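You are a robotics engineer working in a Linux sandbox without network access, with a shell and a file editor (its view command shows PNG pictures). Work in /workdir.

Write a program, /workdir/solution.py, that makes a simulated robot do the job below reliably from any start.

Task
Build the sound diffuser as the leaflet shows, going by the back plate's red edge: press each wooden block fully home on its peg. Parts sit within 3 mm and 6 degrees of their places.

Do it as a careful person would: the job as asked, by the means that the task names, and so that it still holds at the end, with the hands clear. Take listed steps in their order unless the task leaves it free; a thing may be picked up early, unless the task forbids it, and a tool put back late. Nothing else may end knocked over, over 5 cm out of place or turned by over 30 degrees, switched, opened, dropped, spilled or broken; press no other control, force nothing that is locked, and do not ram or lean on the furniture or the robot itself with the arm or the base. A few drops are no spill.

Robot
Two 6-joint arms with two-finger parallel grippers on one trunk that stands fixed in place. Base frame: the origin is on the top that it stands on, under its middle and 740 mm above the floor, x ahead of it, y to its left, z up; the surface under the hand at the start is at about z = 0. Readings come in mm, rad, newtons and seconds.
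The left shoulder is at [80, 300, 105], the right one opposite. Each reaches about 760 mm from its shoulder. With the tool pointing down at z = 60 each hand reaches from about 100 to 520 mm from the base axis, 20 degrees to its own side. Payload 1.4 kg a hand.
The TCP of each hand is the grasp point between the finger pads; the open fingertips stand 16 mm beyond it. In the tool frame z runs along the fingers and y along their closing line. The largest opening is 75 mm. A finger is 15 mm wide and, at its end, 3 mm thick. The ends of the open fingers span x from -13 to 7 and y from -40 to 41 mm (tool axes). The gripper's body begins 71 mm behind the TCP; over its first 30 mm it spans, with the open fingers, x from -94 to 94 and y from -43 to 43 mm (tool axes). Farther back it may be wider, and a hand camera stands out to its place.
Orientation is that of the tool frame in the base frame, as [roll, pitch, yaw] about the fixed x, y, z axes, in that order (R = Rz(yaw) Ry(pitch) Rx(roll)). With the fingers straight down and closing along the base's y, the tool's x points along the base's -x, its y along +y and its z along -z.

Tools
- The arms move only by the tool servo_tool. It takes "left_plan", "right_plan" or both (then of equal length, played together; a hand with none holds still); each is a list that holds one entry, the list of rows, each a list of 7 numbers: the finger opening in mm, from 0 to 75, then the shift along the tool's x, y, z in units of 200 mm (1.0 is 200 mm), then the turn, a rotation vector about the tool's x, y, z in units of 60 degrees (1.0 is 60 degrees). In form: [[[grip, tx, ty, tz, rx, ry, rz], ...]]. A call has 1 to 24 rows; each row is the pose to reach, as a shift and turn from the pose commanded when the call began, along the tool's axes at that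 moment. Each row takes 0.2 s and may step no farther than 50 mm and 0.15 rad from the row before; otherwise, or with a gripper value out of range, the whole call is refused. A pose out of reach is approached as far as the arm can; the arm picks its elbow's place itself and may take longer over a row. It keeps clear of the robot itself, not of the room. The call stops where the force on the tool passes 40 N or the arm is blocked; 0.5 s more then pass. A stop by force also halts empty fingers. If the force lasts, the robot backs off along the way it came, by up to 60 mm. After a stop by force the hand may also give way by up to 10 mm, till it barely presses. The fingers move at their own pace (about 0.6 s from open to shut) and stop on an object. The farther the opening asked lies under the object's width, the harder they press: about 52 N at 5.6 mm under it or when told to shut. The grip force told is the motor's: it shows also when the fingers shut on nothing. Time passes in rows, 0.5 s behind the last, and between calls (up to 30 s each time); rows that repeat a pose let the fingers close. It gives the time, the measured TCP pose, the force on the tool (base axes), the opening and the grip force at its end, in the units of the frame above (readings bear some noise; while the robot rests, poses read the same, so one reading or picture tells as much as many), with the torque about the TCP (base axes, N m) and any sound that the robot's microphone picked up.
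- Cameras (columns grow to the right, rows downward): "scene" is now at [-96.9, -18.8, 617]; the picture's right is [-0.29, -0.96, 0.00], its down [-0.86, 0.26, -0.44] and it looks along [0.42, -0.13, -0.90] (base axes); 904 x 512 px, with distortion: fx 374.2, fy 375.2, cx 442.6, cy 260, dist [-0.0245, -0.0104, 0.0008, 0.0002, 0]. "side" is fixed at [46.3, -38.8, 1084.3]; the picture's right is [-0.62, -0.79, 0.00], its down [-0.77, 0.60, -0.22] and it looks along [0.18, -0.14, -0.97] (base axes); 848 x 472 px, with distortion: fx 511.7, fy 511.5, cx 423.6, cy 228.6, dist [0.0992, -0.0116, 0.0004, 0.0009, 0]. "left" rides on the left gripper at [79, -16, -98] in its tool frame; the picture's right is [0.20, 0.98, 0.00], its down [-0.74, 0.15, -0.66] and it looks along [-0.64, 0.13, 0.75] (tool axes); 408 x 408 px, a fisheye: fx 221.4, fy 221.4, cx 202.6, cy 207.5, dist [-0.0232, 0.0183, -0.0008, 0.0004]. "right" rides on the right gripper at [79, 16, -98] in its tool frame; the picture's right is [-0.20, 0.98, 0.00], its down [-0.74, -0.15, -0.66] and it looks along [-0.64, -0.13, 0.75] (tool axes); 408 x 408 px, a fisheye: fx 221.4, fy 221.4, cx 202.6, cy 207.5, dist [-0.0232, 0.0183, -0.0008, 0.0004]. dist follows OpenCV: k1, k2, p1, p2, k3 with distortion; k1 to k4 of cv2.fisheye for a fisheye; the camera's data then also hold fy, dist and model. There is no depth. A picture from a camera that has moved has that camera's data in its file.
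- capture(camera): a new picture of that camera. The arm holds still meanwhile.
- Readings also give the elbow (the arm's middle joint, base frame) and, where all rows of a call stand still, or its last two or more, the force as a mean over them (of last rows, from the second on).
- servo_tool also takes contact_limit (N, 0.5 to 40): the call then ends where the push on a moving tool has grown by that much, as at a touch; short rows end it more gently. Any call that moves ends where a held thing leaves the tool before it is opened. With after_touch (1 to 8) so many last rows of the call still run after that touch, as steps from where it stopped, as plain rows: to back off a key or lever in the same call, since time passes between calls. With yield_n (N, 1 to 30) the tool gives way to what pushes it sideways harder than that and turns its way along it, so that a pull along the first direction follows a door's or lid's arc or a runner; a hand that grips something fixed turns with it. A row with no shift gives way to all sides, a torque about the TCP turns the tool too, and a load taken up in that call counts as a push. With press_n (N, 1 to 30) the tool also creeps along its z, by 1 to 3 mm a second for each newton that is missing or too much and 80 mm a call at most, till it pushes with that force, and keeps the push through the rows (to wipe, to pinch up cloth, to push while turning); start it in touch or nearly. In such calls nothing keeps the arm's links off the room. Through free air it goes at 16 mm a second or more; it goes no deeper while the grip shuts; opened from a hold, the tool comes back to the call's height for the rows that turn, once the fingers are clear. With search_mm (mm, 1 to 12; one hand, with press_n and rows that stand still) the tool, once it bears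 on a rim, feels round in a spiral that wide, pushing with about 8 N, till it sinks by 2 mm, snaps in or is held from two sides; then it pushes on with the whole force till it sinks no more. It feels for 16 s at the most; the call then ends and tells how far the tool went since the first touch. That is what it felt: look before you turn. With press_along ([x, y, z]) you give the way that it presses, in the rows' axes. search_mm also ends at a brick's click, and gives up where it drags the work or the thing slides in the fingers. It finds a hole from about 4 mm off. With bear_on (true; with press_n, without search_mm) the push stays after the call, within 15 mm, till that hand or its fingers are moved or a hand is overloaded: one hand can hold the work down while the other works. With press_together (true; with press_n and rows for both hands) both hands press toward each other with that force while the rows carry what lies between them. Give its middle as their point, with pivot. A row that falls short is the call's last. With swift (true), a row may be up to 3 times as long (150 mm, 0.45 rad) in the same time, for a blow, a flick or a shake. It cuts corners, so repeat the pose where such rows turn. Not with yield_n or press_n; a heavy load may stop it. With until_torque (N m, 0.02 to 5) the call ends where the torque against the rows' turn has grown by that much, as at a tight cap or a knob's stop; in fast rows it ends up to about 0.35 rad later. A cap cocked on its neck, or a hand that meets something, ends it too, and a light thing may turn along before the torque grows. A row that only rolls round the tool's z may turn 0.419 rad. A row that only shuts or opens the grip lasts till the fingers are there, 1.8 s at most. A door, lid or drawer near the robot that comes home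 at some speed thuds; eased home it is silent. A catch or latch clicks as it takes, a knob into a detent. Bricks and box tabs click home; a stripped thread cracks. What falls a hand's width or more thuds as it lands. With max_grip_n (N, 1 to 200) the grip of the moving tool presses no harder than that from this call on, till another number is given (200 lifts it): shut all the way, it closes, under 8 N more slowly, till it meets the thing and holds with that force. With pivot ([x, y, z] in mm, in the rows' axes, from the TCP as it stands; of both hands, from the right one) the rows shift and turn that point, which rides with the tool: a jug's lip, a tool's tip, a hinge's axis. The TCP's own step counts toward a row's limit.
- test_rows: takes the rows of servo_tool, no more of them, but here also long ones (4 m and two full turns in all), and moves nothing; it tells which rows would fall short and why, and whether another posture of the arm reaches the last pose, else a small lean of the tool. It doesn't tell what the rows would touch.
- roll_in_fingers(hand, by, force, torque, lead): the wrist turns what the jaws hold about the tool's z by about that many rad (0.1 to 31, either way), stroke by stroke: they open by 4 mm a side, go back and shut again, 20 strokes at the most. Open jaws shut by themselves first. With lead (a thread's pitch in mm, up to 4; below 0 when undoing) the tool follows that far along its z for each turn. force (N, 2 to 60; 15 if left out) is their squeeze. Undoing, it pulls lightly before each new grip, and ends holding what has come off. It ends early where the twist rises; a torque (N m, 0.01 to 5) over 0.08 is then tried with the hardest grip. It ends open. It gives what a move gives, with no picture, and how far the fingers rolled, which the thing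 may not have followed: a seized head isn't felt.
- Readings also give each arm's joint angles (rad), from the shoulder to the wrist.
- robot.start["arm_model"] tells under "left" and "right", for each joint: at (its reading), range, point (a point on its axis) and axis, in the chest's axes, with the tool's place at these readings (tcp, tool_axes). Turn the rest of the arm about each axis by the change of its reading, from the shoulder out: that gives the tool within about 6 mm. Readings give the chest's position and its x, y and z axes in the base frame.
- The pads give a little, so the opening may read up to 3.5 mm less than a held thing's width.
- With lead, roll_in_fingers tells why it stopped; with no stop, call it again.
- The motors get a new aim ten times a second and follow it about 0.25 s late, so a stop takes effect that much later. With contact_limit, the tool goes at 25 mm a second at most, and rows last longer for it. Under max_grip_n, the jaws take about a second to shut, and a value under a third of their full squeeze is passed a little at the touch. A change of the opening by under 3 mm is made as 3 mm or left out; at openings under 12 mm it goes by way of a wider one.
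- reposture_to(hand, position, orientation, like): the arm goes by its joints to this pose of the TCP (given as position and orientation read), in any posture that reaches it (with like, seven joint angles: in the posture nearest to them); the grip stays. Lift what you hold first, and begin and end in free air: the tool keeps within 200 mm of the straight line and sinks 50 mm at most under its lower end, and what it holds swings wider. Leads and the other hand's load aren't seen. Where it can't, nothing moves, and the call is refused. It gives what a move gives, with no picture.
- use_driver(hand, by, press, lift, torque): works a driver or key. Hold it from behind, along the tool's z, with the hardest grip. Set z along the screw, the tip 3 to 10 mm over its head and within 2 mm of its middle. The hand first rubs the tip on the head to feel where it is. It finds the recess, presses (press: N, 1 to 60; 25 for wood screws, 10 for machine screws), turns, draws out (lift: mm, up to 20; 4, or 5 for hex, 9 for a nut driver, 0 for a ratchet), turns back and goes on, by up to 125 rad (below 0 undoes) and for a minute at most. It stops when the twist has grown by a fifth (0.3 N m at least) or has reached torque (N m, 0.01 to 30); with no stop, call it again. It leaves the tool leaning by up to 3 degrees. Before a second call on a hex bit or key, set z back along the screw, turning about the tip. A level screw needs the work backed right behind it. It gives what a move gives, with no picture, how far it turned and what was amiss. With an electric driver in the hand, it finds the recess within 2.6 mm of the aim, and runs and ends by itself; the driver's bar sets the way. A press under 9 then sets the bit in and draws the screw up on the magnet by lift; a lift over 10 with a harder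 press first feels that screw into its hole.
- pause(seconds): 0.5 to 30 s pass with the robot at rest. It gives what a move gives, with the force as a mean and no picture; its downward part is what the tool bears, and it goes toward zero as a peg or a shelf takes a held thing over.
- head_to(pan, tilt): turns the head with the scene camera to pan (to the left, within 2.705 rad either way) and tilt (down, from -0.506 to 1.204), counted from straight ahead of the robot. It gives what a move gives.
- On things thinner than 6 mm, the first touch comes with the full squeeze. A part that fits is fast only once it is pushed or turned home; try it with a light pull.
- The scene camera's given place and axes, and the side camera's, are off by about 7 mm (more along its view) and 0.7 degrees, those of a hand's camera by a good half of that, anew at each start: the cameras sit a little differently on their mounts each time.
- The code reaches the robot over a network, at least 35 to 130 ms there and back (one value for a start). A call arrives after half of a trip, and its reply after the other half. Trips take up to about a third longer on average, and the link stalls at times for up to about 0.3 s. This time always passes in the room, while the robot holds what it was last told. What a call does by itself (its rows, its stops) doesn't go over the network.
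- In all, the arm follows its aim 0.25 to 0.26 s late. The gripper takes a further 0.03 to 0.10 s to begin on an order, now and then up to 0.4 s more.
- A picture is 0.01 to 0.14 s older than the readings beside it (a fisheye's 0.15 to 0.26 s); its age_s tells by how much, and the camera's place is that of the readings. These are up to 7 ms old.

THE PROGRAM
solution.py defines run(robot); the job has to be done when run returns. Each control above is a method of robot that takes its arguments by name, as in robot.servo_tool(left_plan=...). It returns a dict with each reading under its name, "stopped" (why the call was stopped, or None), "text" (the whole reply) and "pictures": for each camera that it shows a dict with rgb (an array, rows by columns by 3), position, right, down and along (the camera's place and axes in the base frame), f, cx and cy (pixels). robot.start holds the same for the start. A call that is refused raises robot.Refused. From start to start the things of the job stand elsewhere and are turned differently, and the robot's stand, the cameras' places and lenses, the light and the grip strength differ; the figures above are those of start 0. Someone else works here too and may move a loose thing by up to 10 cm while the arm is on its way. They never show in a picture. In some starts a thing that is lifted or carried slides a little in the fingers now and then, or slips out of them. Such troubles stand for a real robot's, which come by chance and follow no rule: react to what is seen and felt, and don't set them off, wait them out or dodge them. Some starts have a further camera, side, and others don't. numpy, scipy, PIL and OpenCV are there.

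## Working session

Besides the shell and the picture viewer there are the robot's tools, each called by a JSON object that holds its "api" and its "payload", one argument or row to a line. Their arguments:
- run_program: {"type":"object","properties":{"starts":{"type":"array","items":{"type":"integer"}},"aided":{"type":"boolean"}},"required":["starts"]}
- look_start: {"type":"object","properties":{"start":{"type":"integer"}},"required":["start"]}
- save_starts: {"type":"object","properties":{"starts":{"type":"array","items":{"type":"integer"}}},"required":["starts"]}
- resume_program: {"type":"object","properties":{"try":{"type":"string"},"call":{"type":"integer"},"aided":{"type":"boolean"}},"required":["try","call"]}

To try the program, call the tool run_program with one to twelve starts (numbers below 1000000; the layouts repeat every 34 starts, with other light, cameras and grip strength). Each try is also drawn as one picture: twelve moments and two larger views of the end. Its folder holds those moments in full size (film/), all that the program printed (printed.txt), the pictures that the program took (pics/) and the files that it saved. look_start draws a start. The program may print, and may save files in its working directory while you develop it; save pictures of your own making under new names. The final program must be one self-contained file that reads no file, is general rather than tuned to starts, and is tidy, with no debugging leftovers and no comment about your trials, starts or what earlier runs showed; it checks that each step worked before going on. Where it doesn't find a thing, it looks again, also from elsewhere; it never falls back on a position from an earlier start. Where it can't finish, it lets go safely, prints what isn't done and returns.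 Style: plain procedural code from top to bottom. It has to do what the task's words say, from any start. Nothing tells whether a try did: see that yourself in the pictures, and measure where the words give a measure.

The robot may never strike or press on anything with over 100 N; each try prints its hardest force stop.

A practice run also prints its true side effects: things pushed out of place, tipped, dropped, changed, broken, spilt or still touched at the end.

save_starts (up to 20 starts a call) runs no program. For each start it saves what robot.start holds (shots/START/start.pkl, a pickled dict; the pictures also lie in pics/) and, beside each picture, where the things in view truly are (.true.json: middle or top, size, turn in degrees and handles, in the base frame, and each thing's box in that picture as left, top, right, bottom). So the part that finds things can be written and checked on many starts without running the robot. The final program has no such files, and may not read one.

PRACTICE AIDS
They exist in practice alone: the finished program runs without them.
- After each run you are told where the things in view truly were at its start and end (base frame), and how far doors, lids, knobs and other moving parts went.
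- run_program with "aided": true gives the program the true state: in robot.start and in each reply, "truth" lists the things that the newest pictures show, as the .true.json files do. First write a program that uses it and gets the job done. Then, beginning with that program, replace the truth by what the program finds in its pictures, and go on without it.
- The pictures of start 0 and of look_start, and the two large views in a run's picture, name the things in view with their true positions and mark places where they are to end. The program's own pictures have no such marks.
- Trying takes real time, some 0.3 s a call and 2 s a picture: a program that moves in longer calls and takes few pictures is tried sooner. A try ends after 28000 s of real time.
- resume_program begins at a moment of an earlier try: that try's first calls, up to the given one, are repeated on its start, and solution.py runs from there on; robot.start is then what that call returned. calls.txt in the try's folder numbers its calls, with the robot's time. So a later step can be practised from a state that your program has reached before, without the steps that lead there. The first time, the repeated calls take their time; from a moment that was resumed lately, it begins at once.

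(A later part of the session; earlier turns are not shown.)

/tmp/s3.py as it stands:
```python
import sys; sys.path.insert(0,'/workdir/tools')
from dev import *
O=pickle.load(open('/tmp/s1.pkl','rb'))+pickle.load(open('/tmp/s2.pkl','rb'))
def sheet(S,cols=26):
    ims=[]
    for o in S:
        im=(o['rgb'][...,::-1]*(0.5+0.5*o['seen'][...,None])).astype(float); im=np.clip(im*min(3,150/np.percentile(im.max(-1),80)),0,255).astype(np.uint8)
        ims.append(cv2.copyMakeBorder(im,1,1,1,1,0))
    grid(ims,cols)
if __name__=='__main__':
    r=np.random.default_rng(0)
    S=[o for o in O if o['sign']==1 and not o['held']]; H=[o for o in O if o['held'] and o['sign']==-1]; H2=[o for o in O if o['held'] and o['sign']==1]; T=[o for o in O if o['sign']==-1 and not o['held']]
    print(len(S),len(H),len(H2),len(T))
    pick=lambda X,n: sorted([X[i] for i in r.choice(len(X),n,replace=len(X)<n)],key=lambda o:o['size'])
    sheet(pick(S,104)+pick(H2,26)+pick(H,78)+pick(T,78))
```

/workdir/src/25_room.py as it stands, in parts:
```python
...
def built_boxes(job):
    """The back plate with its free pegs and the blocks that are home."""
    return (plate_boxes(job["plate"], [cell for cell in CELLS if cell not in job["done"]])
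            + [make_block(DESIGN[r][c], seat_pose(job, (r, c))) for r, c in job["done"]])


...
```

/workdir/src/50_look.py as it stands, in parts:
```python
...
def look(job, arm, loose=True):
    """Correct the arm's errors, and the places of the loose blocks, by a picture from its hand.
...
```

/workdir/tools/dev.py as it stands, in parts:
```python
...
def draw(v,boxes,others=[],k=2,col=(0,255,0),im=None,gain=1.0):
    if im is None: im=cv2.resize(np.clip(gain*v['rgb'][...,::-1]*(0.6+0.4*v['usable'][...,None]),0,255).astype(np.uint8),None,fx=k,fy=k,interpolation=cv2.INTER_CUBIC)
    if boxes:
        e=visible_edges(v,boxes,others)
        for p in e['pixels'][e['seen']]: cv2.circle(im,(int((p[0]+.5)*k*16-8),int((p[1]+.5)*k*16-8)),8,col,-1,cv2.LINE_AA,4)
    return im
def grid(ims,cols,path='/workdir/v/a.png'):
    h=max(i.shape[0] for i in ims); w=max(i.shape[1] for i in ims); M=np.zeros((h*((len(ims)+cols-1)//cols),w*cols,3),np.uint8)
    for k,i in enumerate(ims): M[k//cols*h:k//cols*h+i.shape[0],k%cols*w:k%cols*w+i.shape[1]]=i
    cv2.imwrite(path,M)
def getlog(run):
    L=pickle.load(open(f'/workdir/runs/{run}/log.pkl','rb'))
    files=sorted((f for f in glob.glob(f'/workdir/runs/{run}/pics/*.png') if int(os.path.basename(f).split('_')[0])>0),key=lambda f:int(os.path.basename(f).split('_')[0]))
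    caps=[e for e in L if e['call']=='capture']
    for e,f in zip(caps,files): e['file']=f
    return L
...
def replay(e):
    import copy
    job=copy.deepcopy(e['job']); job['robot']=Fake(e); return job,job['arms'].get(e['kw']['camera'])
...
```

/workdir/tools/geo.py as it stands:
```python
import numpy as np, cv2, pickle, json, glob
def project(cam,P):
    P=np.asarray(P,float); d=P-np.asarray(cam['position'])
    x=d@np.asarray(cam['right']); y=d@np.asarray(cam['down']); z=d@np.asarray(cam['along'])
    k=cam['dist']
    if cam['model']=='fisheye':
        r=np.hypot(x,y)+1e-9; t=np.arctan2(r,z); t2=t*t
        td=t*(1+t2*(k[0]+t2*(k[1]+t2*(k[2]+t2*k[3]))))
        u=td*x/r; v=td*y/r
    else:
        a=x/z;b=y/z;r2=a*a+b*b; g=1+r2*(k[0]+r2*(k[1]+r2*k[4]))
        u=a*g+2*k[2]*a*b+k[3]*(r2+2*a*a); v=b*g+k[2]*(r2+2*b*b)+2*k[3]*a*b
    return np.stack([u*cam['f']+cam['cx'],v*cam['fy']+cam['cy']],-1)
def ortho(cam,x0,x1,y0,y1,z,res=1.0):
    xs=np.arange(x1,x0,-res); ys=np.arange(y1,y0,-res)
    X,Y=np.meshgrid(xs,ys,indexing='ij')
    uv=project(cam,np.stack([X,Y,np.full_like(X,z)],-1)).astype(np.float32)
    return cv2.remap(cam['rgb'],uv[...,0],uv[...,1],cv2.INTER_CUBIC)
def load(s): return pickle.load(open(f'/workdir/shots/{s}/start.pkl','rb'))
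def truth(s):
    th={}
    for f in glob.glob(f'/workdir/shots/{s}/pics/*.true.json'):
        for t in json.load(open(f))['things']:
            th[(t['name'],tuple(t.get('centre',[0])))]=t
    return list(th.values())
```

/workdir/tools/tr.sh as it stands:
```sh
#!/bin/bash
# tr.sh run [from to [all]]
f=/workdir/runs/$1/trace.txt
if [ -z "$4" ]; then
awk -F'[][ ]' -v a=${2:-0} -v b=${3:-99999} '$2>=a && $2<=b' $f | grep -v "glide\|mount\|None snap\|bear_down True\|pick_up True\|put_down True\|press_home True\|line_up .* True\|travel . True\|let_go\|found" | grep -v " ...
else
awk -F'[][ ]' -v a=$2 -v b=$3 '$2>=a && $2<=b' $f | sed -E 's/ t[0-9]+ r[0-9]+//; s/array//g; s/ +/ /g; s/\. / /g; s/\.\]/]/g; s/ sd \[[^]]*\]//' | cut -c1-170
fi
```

View /workdir/v/a.png

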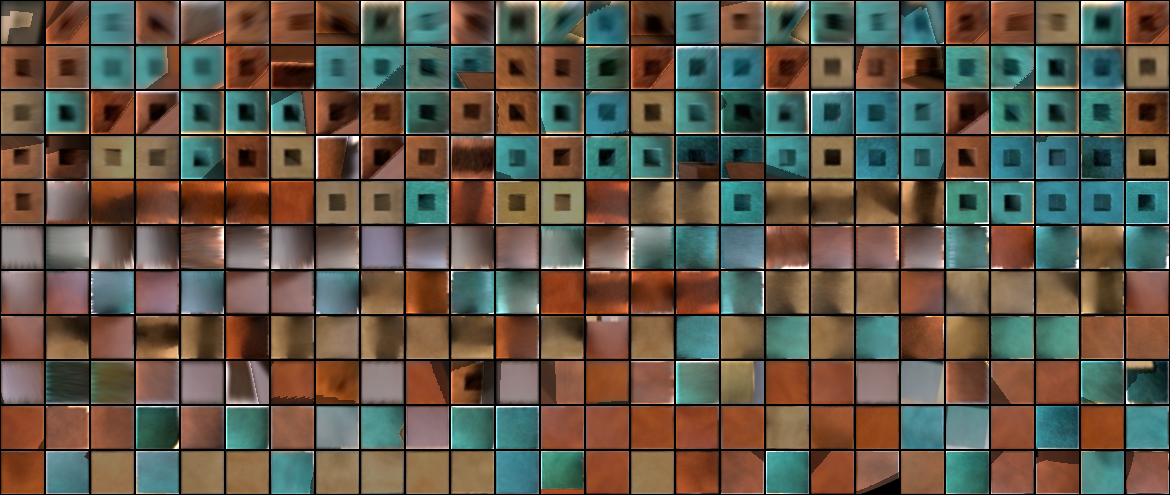

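```bash
cd /workdir && cat > /tmp/s4.py <<'E'
import sys; sys.path.insert(0,'/tmp')
from s3 import *
def cells(o,r,w=1):
    l=np.log(o['rgb'].mean(-1)+4.0); m=np.zeros((3,3)); s=np.zeros((3,3),bool)
    for i in range(3):
        for j in range(3):
            a=21+(i-1)*r; b=21+(j-1)*r; wi=4 if i==1 else w; wj=4 if j==1 else w
            m[i,j]=l[a-wi:a+wi+1:wi,b-wj:b+wj+1:wj].mean(); s[i,j]=o['seen'][a,b]
    return m,s
def old(o):
    m,s=cells(o,14); k=s.copy(); k[1,1]=0; return np.median(m[k])-m[1,1] if k.sum()>4 else 0
def inter(o,r):
    m,s=cells(o,r); v=[m[i,1]+m[1,j]-m[i,j]-m[1,1] for i in(0,2) for j in(0,2) if s[i,1] and s[1,j] and s[i,j]]
    return np.median(v) if len(v)>1 else 0
def least(o,r):
    m,s=cells(o,r); v=[m[i,j]-m[1,1] for i,j in((0,1),(2,1),(1,0),(1,2)) if s[i,j]]
    return min(v) if len(v)>2 else 0
pos=[o for o in O if o['sign']==1 and not o['held'] and o['sup']>0.5]; neg=[o for o in O if o['sign']==-1 or (o['held'] and o['run'] in('012_start1',))]
for name,f in (('old',old),('inter12',lambda o:inter(o,12)),('inter14',lambda o:inter(o,14)),('least12',lambda o:least(o,12)),('min',lambda o:min(least(o,12),inter(o,13)))):
    for lo,hi in((7,14),(14,200)):
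        p=[f(o) for o in pos if lo<o['size']<=hi]; n=[f(o) for o in neg if lo<o['size']<=hi]
        print(name,lo,len(p),'pos',np.percentile(p,[5,15,30,50]).round(2),len(n),'neg',np.percentile(n,[50,90,97,99,100]).round(2))
f=lambda o:inter(o,13)
A=sorted(pos,key=f)[:52]; B=sorted(neg,key=f)[::-1][:52]; sheet(A+B); print([round(f(o),2) for o in A]); print([round(f(o),2) for o in B])
E
python3 /tmp/s4.py | sed 's/np.float64//g; s/[()]//g'
```

```text
old 7 33 pos [0.03 0.35 0.44 0.7 ] 91 neg [0.01 0.07 0.34 0.84 0.85]
old 14 78 pos [0.34 0.48 0.61 0.82] 927 neg [0.   0.11 0.32 0.57 1.55]
inter12 7 33 pos [0.   0.28 0.41 0.6 ] 91 neg [0.01 0.05 0.31 0.55 0.8 ]
inter12 14 78 pos [0.   0.4  0.6  0.79] 927 neg [-0.    0.03  0.05  0.08  1.21]
inter14 7 33 pos [0.01 0.32 0.43 0.65] 91 neg [0.   0.06 0.37 0.6  0.81]
inter14 14 78 pos [0.   0.46 0.58 0.77] 927 neg [-0.    0.04  0.06  0.12  0.95]
least12 7 33 pos [-0.15  0.21  0.32  0.48] 91 neg [-0.06 -0.01  0.05  0.42  0.63]
least12 14 78 pos [0.   0.36 0.5  0.7 ] 927 neg [-0.08 -0.01  0.01  0.02  1.07]
min 7 33 pos [-0.15  0.16  0.3   0.48] 91 neg [-0.06 -0.01  0.05  0.42  0.63]
min 14 78 pos [0.   0.32 0.46 0.65] 927 neg [-0.08 -0.01  0.    0.02  1.07]
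[-0.08, -0.03, 0, 0, 0, 0, 0, 0, 0, 0, 0.06, 0.16, 0.21, 0.26, 0.31, 0.36, 0.37, 0.38, 0.39, 0.4, 0.4, 0.43, 0.43, 0.43, 0.44, 0.46, 0.48, 0.49, 0.49, 0.49, 0.51, 0.53, 0.53, 0.57, 0.58, 0.58, 0.59, 0.59, 0.6, 0.6, 0.61, 0.62, 0.62, 0.62, 0.63, 0.64, 0.66, 0.66, 0.69, 0.7, 0.7, 0.71]
[1.24, 0.95, 0.93, 0.81, 0.73, 0.53, 0.5, 0.36, 0.28, 0.2, 0.13, 0.13, 0.13, 0.12, 0.11, 0.11, 0.11, 0.11, 0.09, 0.09, 0.09, 0.08, 0.08, 0.08, 0.08, 0.08, 0.07, 0.07, 0.07, 0.07, 0.07, 0.07, 0.07, 0.07, 0.06, 0.06, 0.06, 0.06, 0.06, 0.06, 0.06, 0.06, 0.06, 0.06, 0.05, 0.05, 0.05, 0.05, 0.05, 0.05, 0.05, 0.05]
```

View /workdir/v/a.png

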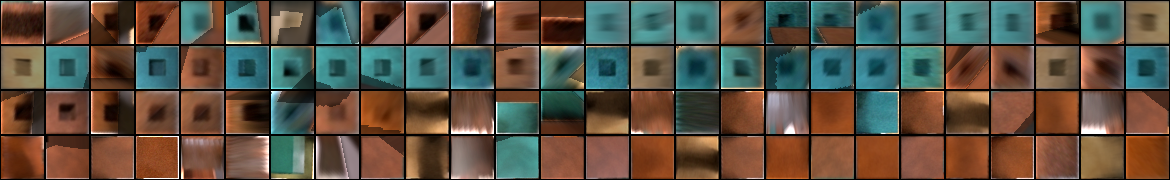

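```bash
cd /workdir && tools/tr.sh 012_start25 235 243 all | tail -7; tools/tr.sh 012_start25 38 47 all | tail -7; tools/tr.sh 012_start11 243 248 all | tail -6; tools/tr.sh 012_start5 768 773 all | tail -5;  tools/tr.sh 012_start5 811 817 all | tail -6; python3 - <<'P'
import sys; sys.path.insert(0,'tools')
from dev import *
ims=[]
for run,end in (('012_start25',243),('012_start25',47),('012_start11',248),('012_start5',773),('012_start5',817),('012_start5',368)):
    L=getlog(run); i=max(k for k in range(end+1) if L[k]['call']=='capture'); e=L[i]
    job,arm=replay(e); v=look(job,arm); im=draw(v,job['blocks'],built_boxes(job),k=1); cv2.putText(im,run[4:]+' %d'%i,(5,20),0,0.6,(0,255,255),2); ims.append(im)
    print(run,[(k,L[k]['stack'][1],L[k].get(arm['hand']+'_width')) for k in range(i+1,end+2)])
grid(ims,3)
P
```

```text
[237] travel r True [ 110 -501 62] off [ 0.6 1.6 -0.2 0.5 0.3 0.1]
[239] look r miss [-0.3 1.4 -1.2 -0.6 -0.4 0.3] sup 0.74/1 
[240] glide True off [ 0.3 3.1 13.2 1 -0.5 -0.2] push [-0.3 2.2 0.8 -3.8 -0.9 1.1] F [ 1 1 10]
[241] glide True off [ 0.6 2.4 13.2 1 -0.7 -0.3] push [ 0.5 3.1 1.2 -4.6 -1.2 1.3] F [-2 2 14]
[242] glide True off [ 0.6 1.9 13.3 0.9 -0.8 -0.4] push [ 0.6 3.1 1.6 -4.6 -1.6 1.5] F [-4 1 14]
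[243] avoid False
[243] pick_up False
[42] glide True off [-1.6 -0.1 -1.1 0.2 0.7 -0.4] push [ 0.3 0.9 0.6 -0.8 -0.8 0.4] F [-0 -1 2]
[43] look r miss [-0 -0.2 -0.1 -0 0 -0.1] sup 0.79/1 
[44] glide True off [-5.3 -2.1 2.9 -1.4 1.6 -0.2] push [-0 1 1.2 -2.6 0.4 -0.1] F [1 1 7]
[45] glide True off [-4.7 -2.2 3.3 -1.8 1.5 -0.3] push [-1 0.9 2 -3.7 1.9 -1.5] F [ 2 5 11]
[46] glide True off [-4.4 -1.8 4.6 -1 0.2 0.4] push [-1.2 0.3 1.7 -2.8 2.4 -1.3] F [3 5 9]
[47] avoid False
[47] pick_up False
[244] travel r True [ 207 -224 106] off [ 0.9 0.1 2.4 0.4 -0.3 0 ]
[246] look r miss [ 0.6 -0.4 0.8 -0.5 -0.3 -0.1] sup 0.80/1 
[247] glide True off [-0.6 -1.4 0.1 -0.1 -0.1 -0.3] push [-0.3 -0.5 1 -0.9 0.6 -0.8] F [0 4 3]
[248] look r miss [ 0.1 -0.2 0 0.1 0 0.1] sup 0.77/1 
[248] avoid False
[248] pick_up False
[771] look r miss [-4.8 -2.2 1.9 -0 -0 0.7] sup 0.67/1 
[772] glide True off [-2 1.8 -3.9 0.3 0.4 -0.1] push [-0.4 0.7 0.3 -0.7 0.5 0.4] F [-2 1 1]
[773] look r miss [-1.3 0.1 1 -0.2 -0.2 -0.2] sup 0.60/1 
[773] avoid False
[773] pick_up False
[813] look r miss [ 0.1 1.3 -0.8 -0.2 0.3 -0 ] sup 0.77/1 
[814] glide True off [-0.5 3.8 5.8 1.3 0.1 0.6] push [ 0.4 1.5 0.9 -3.5 1.2 0.6] F [-7 -0 9]
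[815] glide True off [ 2.7 3 8.8 1.9 -2.1 -1.3] push [-0.2 1.7 0.7 -3.5 -0.9 1 ] F [-4 1 10]
[816] glide True off [ 0.8 2.4 9.1 2.4 -1.4 -1 ] push [ 0.9 1.5 -0.6 -4.5 -2.3 1.6] F [-6 6 10]
[817] avoid False
[817] pick_up False
012_start25 [(240, 'follow', 59.8), (241, 'follow', 59.8), (242, 'follow', 59.8), (243, 'set_grip', 59.8), (244, 'set_grip', 59.8)]
012_start25 [(44, 'follow', 60.1), (45, 'follow', 60.1), (46, 'follow', 60.1), (47, 'set_grip', 60.1), (48, 'set_grip', 60.1)]
012_start11 [(249, 'set_grip', 60.2)]
012_start5 [(774, 'set_grip', 60.5)]
012_start5 [(814, 'follow', 59.8), (815, 'follow', 60.2), (816, 'follow', 59.8), (817, 'set_grip', 59.8), (818, 'set_grip', 59.8)]
012_start5 [(369, 'set_grip', 60.3)]
```

View /workdir/v/a.png

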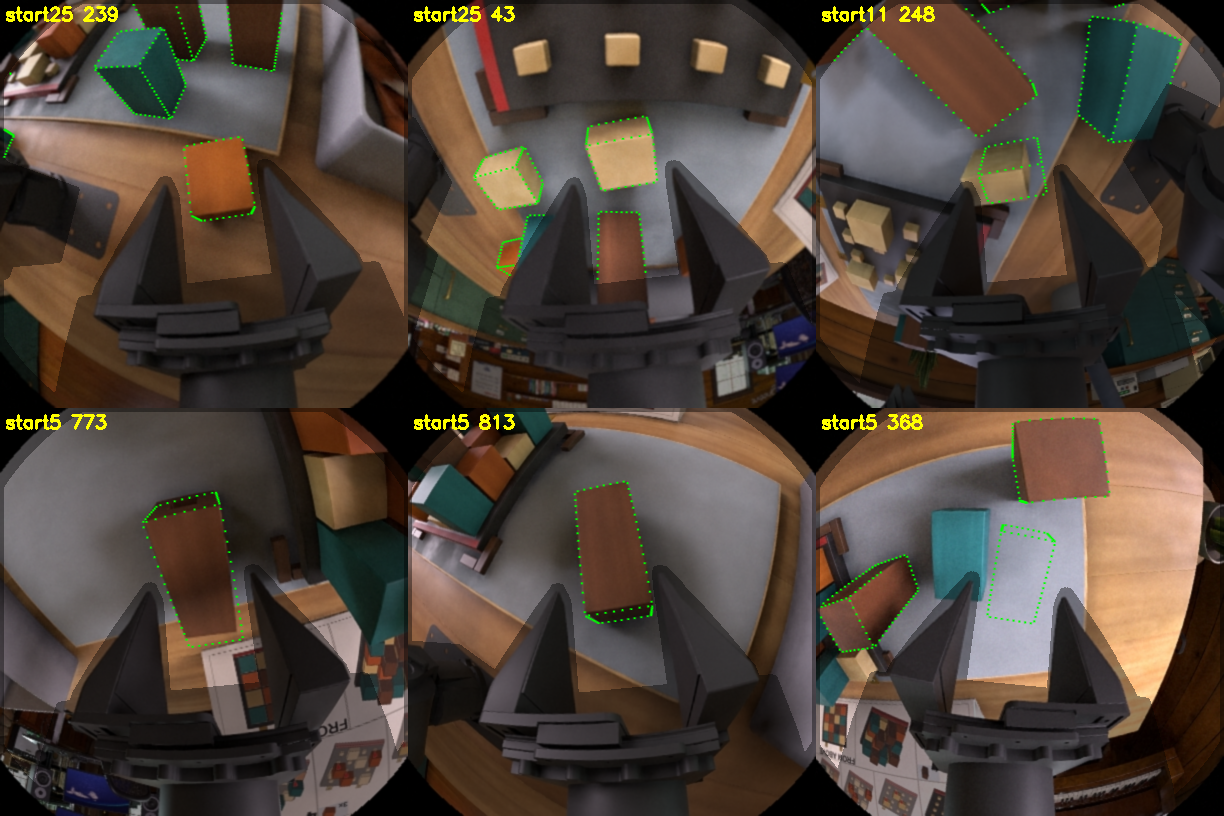

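```bash
cd /workdir && wc -l src/*.py && cat tools/build.sh && cat src/10_head.py src/20_kin.py src/25_room.py
```

```text
  133 src/10_head.py
   73 src/20_kin.py
  126 src/25_room.py
  315 src/30_see.py
  212 src/40_arm.py
  142 src/45_find.py
  172 src/50_look.py
   56 src/55_survey.py
  159 src/60_plan.py
  287 src/70_work.py
 1675 total
#!/bin/bash
cd /workdir; python3 - "$@" <<'P'
import glob,sys
parts=[open(f).read().strip('\n') for f in sorted(glob.glob('src/*.py'))+['exp/%s.py'%x for x in sys.argv[1:]]]
open('solution.py','w').write('\n\n\n'.join(parts)+'\n')
P
python3 -c "import solution" && wc -l solution.py
"""Build the sound diffuser: press fifteen wooden blocks onto the pegs of the back plate.

Units are mm and rad. Poses are 4x4 matrices in the base frame. A block's own z runs from its
socket to its top. All things are modelled as boxes, whose edges are fitted to the pictures.
"""
import functools

import cv2
import numpy as np
from scipy.spatial.transform import Rotation

# ---------------------------------------------------------------- the kit

# The leaflet's steps in their order, and its view from above (red edge at the bottom).
STEPS = ("beige", "orange", "teal", "brown")
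DESIGN = (("beige", "teal", "brown", "teal"),
          ("brown", None, "orange", "beige"),
          ("teal", "beige", "brown", "orange"),
          ("orange", "brown", "beige", "teal"))
LENGTH = {"beige": 25.0, "orange": 50.0, "teal": 75.0, "brown": 100.0}
SIDE = 41.6
PITCH = 45.0
CELLS = [(r, c) for r in range(4) for c in range(4) if DESIGN[r][c]]
PEG_XY = {(r, c): np.array([1.5 - r, 1.5 - c]) * PITCH for r, c in CELLS}
PEG_HALF, PLATE_HALF, STRIP = 7.7, 98.7, 8.0
BOARD_HALF = (135.0, 370.0)
BOARD_TOP, PLATE_TOP, PEG_TOP = 12.0, 30.9, 41.0
LEAFLET_SIZE, LEAFLET_LEAN = (420.0, 297.0), 0.468

# Colours as seen beside the grey board: mean and spread of redness, yellowness and lightness.
MATERIALS = {
    "beige": ((0.057, 0.41, 0.10), (0.030, 0.065, 0.50)),
    "orange": ((0.410, 0.67, -0.45), (0.065, 0.140, 0.50)),
    "teal": ((-0.680, -0.03, -0.45), (0.150, 0.080, 0.55)),
    "brown": ((0.318, 0.28, -0.70), (0.048, 0.090, 0.50)),
    "red": ((0.950, 0.04, -0.45), (0.140, 0.080, 0.45)),
    "board": ((0.000, 0.00, 0.00), (0.030, 0.060, 0.45)),
    "plate": ((0.050, -0.01, -0.85), (0.040, 0.070, 0.40)),
    "table": ((0.193, 0.43, -0.25), (0.026, 0.060, 0.45)),
}
MATERIAL_INDEX = {name: i for i, name in enumerate(MATERIALS)}

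EX, EY, EZ = np.eye(3)
DEG = np.pi / 180


# ---------------------------------------------------------------- geometry

def rot(vector):
    return cv2.Rodrigues(np.asarray(vector, float))[0]


def rotvec(matrix):
    return Rotation.from_matrix(matrix).as_rotvec()


def frame(rotation, position):
    pose = np.eye(4)
    pose[:3, :3] = rotation
    pose[:3, 3] = position
    return pose


def shift(vector):
    return frame(np.eye(3), vector)


def inv(pose):
    return frame(pose[:3, :3].T, -pose[:3, :3].T @ pose[:3, 3])


def apply(pose, points):
    return points @ pose[:3, :3].T + pose[:3, 3]


def nudge(pose, step):
    """Shift a pose and turn it about its own origin, both along the base axes."""
    return frame(rot(step[3:]) @ pose[:3, :3], pose[:3, 3] + step[:3])


def offset(to, origin):
    """The step that nudges one pose onto another."""
    return np.r_[to[:3, 3] - origin[:3, 3], rotvec(to[:3, :3] @ origin[:3, :3].T)]


def spread(shifts, degrees, axes=np.eye(3)):
    """Covariance of a pose from its standard deviations along the given axes."""
    both = np.kron(np.eye(2), axes)
    return both @ np.diag(np.r_[np.ones(3) * shifts, np.ones(3) * degrees * DEG] ** 2) @ both.T


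def make_box(kind, pose, half, cov=None):
    return {"kind": kind, "pose": pose, "half": np.array(half, float), "cov": cov}


def make_block(kind, pose, cov=None):
    return make_box(kind, pose, (SIDE / 2, SIDE / 2, LENGTH[kind] / 2 - 0.15), cov)


def span_box(kind, origin, low, high):
    low, high = np.array(low, float), np.array(high, float)
    return make_box(kind, origin @ shift((low + high) / 2), (high - low) / 2)


def corners(box):
    signs = np.array([(x, y, z) for x in (-1, 1) for y in (-1, 1) for z in (-1, 1)])
    return apply(box["pose"], signs * box["half"])


def stack(boxes):
    return np.array([b["pose"] for b in boxes]), np.array([b["half"] for b in boxes])


def ray_entry(eye, points, boxes):
    """Where the ray from the eye to each point enters each box, as a fraction of the way."""
    poses, halves = stack(boxes)
    origin = np.einsum("nij,ni->jn", poses[:, :3, :3], eye - poses[:, :3, 3])
    near, far = 0.0, np.inf
    for axis in range(3):
        way = (points - eye) @ poses[:, :3, axis].T + 1e-9
        middle, reach = -origin[axis] / way, (halves[:, axis] + 0.2) / np.abs(way)
        near, far = np.maximum(near, middle - reach), np.minimum(far, middle + reach)
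    return np.where(near < far, near, np.inf)


def box_distance(points, box):
    """Signed distance of points from a box."""
    excess = np.abs((points - box["pose"][:3, 3]) @ box["pose"][:3, :3]) - box["half"]
    x, y, z = excess[..., 0], excess[..., 1], excess[..., 2]
    outside = np.sqrt(np.maximum(x, 0) ** 2 + np.maximum(y, 0) ** 2 + np.maximum(z, 0) ** 2)
    return outside + np.minimum(np.maximum(np.maximum(x, y), z), 0)


# ---------------------------------------------------------------- the arms

HANDS = ("right", "left")
ARM_BASE = {"left": np.array([60.0, 300.0, 0.0]), "right": np.array([60.0, -300.0, 0.0])}
SHOULDER_OUT, SHOULDER_UP = 20.0, 105.1
UPPER_ARM, FOREARM, FOREARM_BEND, WRIST_LINK = 264.0, 252.25, 0.2402, 74.1
WRIST_IN_TOOL = np.array([-44.2, 0.0, -166.3])
JOINT_RANGE = np.array([[-2.3, 2.3], [-1.536, 2.059], [0.035, 3.054],
                        [-1.536, 1.536], [-1.536, 1.536], [-2.059, 2.059]])


def arm_chain(hand, joints):
    """Tool pose, and shoulder, elbow, wrist pitch joint and wrist centre, for rows of joint angles."""
    q = np.asarray(joints, float)[..., None]
    out = np.cos(q[..., 0, :]) * EX + np.sin(q[..., 0, :]) * EY
    across = np.cos(q[..., 0, :]) * EY - np.sin(q[..., 0, :]) * EX
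    bend = q[..., 1, :] + q[..., 2, :]
    upper, fore, link = (np.sin(a) * out + np.cos(a) * EZ
                         for a in (q[..., 1, :], bend - FOREARM_BEND, bend + q[..., 3, :]))
    shoulder = ARM_BASE[hand] + SHOULDER_OUT * out + SHOULDER_UP * EZ
    elbow = shoulder + UPPER_ARM * upper
    pitch = elbow + FOREARM * fore
    wrist = pitch + WRIST_LINK * link
    cos, sin = np.cos(q[..., 4, :]), np.sin(q[..., 4, :])
    x, y, z = np.cross(across, link), cos * across - sin * link, cos * link + sin * across
    cos, sin = np.cos(q[..., 5, :]), np.sin(q[..., 5, :])
    tool = np.zeros(q.shape[:-2] + (4, 4))
    tool[..., 3, 3] = 1
    tool[..., :3, :3] = np.stack([cos * x + sin * y, cos * y - sin * x, z], -1)
    tool[..., :3, 3] = wrist - tool[..., :3, :3] @ WRIST_IN_TOOL
    return tool, (shoulder, elbow, pitch, wrist)


def fk(hand, joints):
    return arm_chain(hand, joints)[0]


def ik(hand, tool):
    """Joint angles for tool poses; a pose out of reach gets an elbow angle out of range."""
    x, y, z = (tool[..., :3, i] for i in range(3))
    wrist = tool[..., :3, 3] + tool[..., :3, :3] @ WRIST_IN_TOOL - ARM_BASE[hand]
    swing = np.arctan2(wrist[..., 1], wrist[..., 0])
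    cos, sin = np.cos(swing), np.sin(swing)
    link = np.arctan2(z[..., 0] * cos + z[..., 1] * sin, z[..., 2]) % (2 * np.pi)
    yaw = np.arcsin(np.clip(z[..., 1] * cos - z[..., 0] * sin, -1, 1))
    level = np.stack([np.cos(link) * cos, np.cos(link) * sin, -np.sin(link)], -1)
    roll = np.arctan2(-(y * level).sum(-1), (x * level).sum(-1))
    out = np.hypot(wrist[..., 0], wrist[..., 1]) - WRIST_LINK * np.sin(link) - SHOULDER_OUT
    up = wrist[..., 2] - WRIST_LINK * np.cos(link) - SHOULDER_UP
    stretch = (out ** 2 + up ** 2 - UPPER_ARM ** 2 - FOREARM ** 2) / (2 * UPPER_ARM * FOREARM)
    fold = np.arccos(np.clip(stretch, -1, 1))
    lean = np.arctan2(out, up) - np.arctan2(FOREARM * np.sin(fold), UPPER_ARM + FOREARM * np.cos(fold))
    elbow = np.where(np.abs(stretch) < 1, fold + FOREARM_BEND, -9.0)
    return np.stack([swing, lean, elbow, link - lean - elbow, yaw, roll], -1)


def joint_room(joints):
    """How far the joints are from the nearest end of their ranges."""
    return np.minimum(joints - JOINT_RANGE[:, 0], JOINT_RANGE[:, 1] - joints).min(-1)


def jacobian(hand, joints, local=np.eye(4)):
    """Step of a frame that rides on the tool per unit of each joint angle."""
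    poses = fk(hand, joints + np.vstack([np.zeros(6), np.eye(6) * 1e-4])) @ local
    turns = rotvec(poses[1:, :3, :3] @ poses[0, :3, :3].T)
    return np.hstack([poses[1:, :3, 3] - poses[0, :3, 3], turns]).T / 1e-4


def tool_axes(heading, lean):
    """Fingers down, leaning by an angle toward the heading, with the camera behind them."""
    return rot(heading * EZ) @ rot(-lean * EY) @ np.diag([-1.0, 1.0, -1.0])


# ---------------------------------------------------------------- keeping clear of things

# Balls that fill the gripper, as x, y, z and radius in the tool frame; a finger's y counts from its pad.
FINGER_BALLS = np.array([(x, r - 0.5, z, r) for z, r, xs in (
    (14, 2.0, (-9, -2, 5)), (5, 3.5, (-11, -3, 4)), (-6, 4.5, (-17, -7, 3)), (-20, 7.0, (-23, -11, 1)),
    (-37, 10.0, (-31, -17, -2)), (-56, 13.0, (-39, -22, -5)), (-74, 14.0, (-44, -24, -5))) for x in xs])
BODY_BALLS = np.array([(x, y, -83, 19) for x in (-78, -55, -32, -8) for y in (-27, 0, 27)]
                      + [(-44, 0, -112, 34), (-44, 0, -140, 34), (-44, 0, -166, 38)])
POLE_TOP = np.array([-70.0, 0.0, 620.0])
CAMERA_BALLS = np.array([(79, 16, -98, 22), (52, 16, -104, 15), (24, 16, -104, 15)])


def hand_balls(hand, width):
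    finger = FINGER_BALLS + (0, width / 2, 0, 0)
    camera = CAMERA_BALLS * (1, 1 if hand == "right" else -1, 1, 1)
    return np.vstack([finger, finger * (1, -1, 1, 1), BODY_BALLS, camera])


def segment_distance(points, start, end):
    way, reach = (end - start)[..., None, :], points - start[..., None, :]
    part = np.clip((reach * way).sum(-1) / (way * way).sum(-1), 0, 1)
    return np.linalg.norm(reach - part[..., None] * way, axis=-1)


def block_balls(block):
    reach = block["half"] - 5
    levels = np.linspace(-reach[2], reach[2], int(reach[2] / 15) + 2)
    points = [(x, y, z) for x in (-reach[0], reach[0]) for y in (-reach[1], reach[1]) for z in levels]
    return np.c_[apply(block["pose"], np.array(points)), np.full(len(points), 7.0)]


def ball_room(points, radii, boxes):
    """Least distance from the boxes and the table, for each row of balls."""
    room = (points[..., 2] - radii).min(-1)
    middle = points.mean(-2)
    size = (np.linalg.norm(points - middle[:, None], axis=-1) + radii).max(-1)
    lowest = room.copy()
    for box in boxes:
        top = box["pose"][2, 3] + np.abs(box["pose"][2, :3]) @ box["half"]
        near = np.nonzero((lowest < top + 30) & (box_distance(middle, box) < size + 30))[0]
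        room[near] = np.minimum(room[near], (box_distance(points[near], box) - radii).min(-1))
    return room


def arm_room(arm, joints, width, boxes, held=None):
    """For rows of joint angles, the arm's least distance from the boxes, and from the robot itself."""
    tool, (shoulder, elbow, pitch, wrist) = arm_chain(arm["hand"], joints)
    balls = hand_balls(arm["hand"], width)
    if held is not None:
        balls = np.vstack([balls, block_balls(held)])
    hand = balls[:, :3] @ tool[:, :3, :3].transpose(0, 2, 1) + tool[:, None, :3, 3]
    limbs = np.stack([shoulder + (elbow - shoulder) * t for t in (0.4, 0.7, 1)]
                     + [elbow + (pitch - elbow) * t for t in (0.25, 0.5, 0.75, 1)] + [(pitch + wrist) / 2], 1)
    foot = ARM_BASE[arm["hand"]]
    girth = np.minimum(balls[:, 3], 10) + np.maximum(balls[:, 3] - 22, 0)
    own = np.min([(segment_distance(hand, start, end) - girth).min(1) - gap for start, end, gap in (
        (shoulder, elbow, 52), (foot, foot + SHOULDER_UP * EZ, 67), (0 * EZ, 100 * EZ, 55), (100 * EZ, POLE_TOP, 45))]
        + [segment_distance(limbs, 100 * EZ, POLE_TOP).min(1) - 85], 0)
    moved = base_shift(arm)[:3, 3]
    return np.minimum(ball_room(hand + moved, balls[:, 3], boxes), ball_room(limbs + moved, 42.0, boxes)), own


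def reach_room(arm, joints):
    """How far the joints are from their stops, and from a stretched elbow or a folded wrist."""
    read = joints - arm["errors"][:6]
    return np.min([joint_room(read), read[..., 2] - FOREARM_BEND - 0.3, 1.4 - np.abs(read[..., 4])], 0)


def arm_boxes(arm, joints):
    """Boxes round an arm: its foot, three for the hand, then its limbs."""
    tool, (shoulder, elbow, pitch, wrist) = arm_chain(arm["hand"], joints)
    across = np.cross(elbow - shoulder, pitch - elbow)
    across /= np.linalg.norm(across)
    boxes = [span_box("robot", shift(ARM_BASE[arm["hand"]]), (-42, -42, 0), (42, 42, 130)),
             span_box("robot", tool, (-96, -55, -200), (10, 55, -64)),
             span_box("robot", tool, (-50, -55, -64), (8, 55, 16)),
             span_box("robot", tool, (10, -35, -120), (100, 35, -78))]
    for start, end, pieces in ((shoulder, elbow, 3), (elbow, pitch, 3), (pitch, wrist, 1)):
        way = (end - start) / np.linalg.norm(end - start)
        axes, half = np.c_[np.cross(across, way), across, way], np.linalg.norm(end - start) / pieces / 2 + 25
        for i in range(pieces):
            boxes.append(make_box("robot", frame(axes, start + (end - start) * (i + 0.5) / pieces), (42, 46, half)))
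    return [dict(box, pose=base_shift(arm) @ box["pose"]) for box in boxes]


def fittings(plate):
    """The cleats that hold the back plate, and its hangers."""
    cleats = [span_box("brown", plate, np.r_[np.minimum(a, b), BOARD_TOP], np.r_[np.maximum(a, b), 22])
              for sign in ((1, 1), (1, -1), (-1, 1), (-1, -1))
              for a, b in np.array([((100, 70), (111, 111)), ((70, 100), (111, 111))]) * sign]
    return cleats + [span_box("beige", plate, (100, y - 12, BOARD_TOP), (123, y + 12, 24)) for y in (-61, 61)]


def board_box(plate):
    return span_box("board", plate, (-BOARD_HALF[0], -BOARD_HALF[1], 0), BOARD_HALF + (BOARD_TOP,))


def fixtures(job):
    """All that stands on the table but for the loose blocks, with the zone past the board's right end."""
    plate = job["plate"]
    return [board_box(plate), span_box("plate", plate, (-111, -111, 0), (123, 111, 24)),
            span_box("zone", plate, (-180, -700, 0), (200, -BOARD_HALF[1] - 22, 125)), job["leaflet"]
            ] + built_boxes(job)


def obstacles(job, left_out=None):
    """What the arms have to keep clear of; until the blocks are found, that is all they might fill."""
    if not job["surveyed"]:
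        return fixtures(job) + [span_box("zone", job["plate"], (-160, -400, 0), (160, 400, 115))]
    return fixtures(job) + [b for b in job["blocks"] if b is not left_out]


def built_boxes(job):
    """The back plate with its free pegs and the blocks that are home."""
    return (plate_boxes(job["plate"], [cell for cell in CELLS if cell not in job["done"]])
            + [make_block(DESIGN[r][c], seat_pose(job, (r, c))) for r, c in job["done"]])


def seat_pose(job, cell):
    return job["plate"] @ shift(np.r_[PEG_XY[cell], PLATE_TOP + LENGTH[DESIGN[cell[0]][cell[1]]] / 2])


def leaflet_box(x, y, yaw):
    """The leaflet, from the middle of its lower edge."""
    face = frame(rot(yaw * EZ) @ rot(LEAFLET_LEAN * EY), (x, y, 0))
    return span_box("leaflet", face, (-5, -LEAFLET_SIZE[0] / 2, 0), (100, LEAFLET_SIZE[0] / 2, LEAFLET_SIZE[1]))
```

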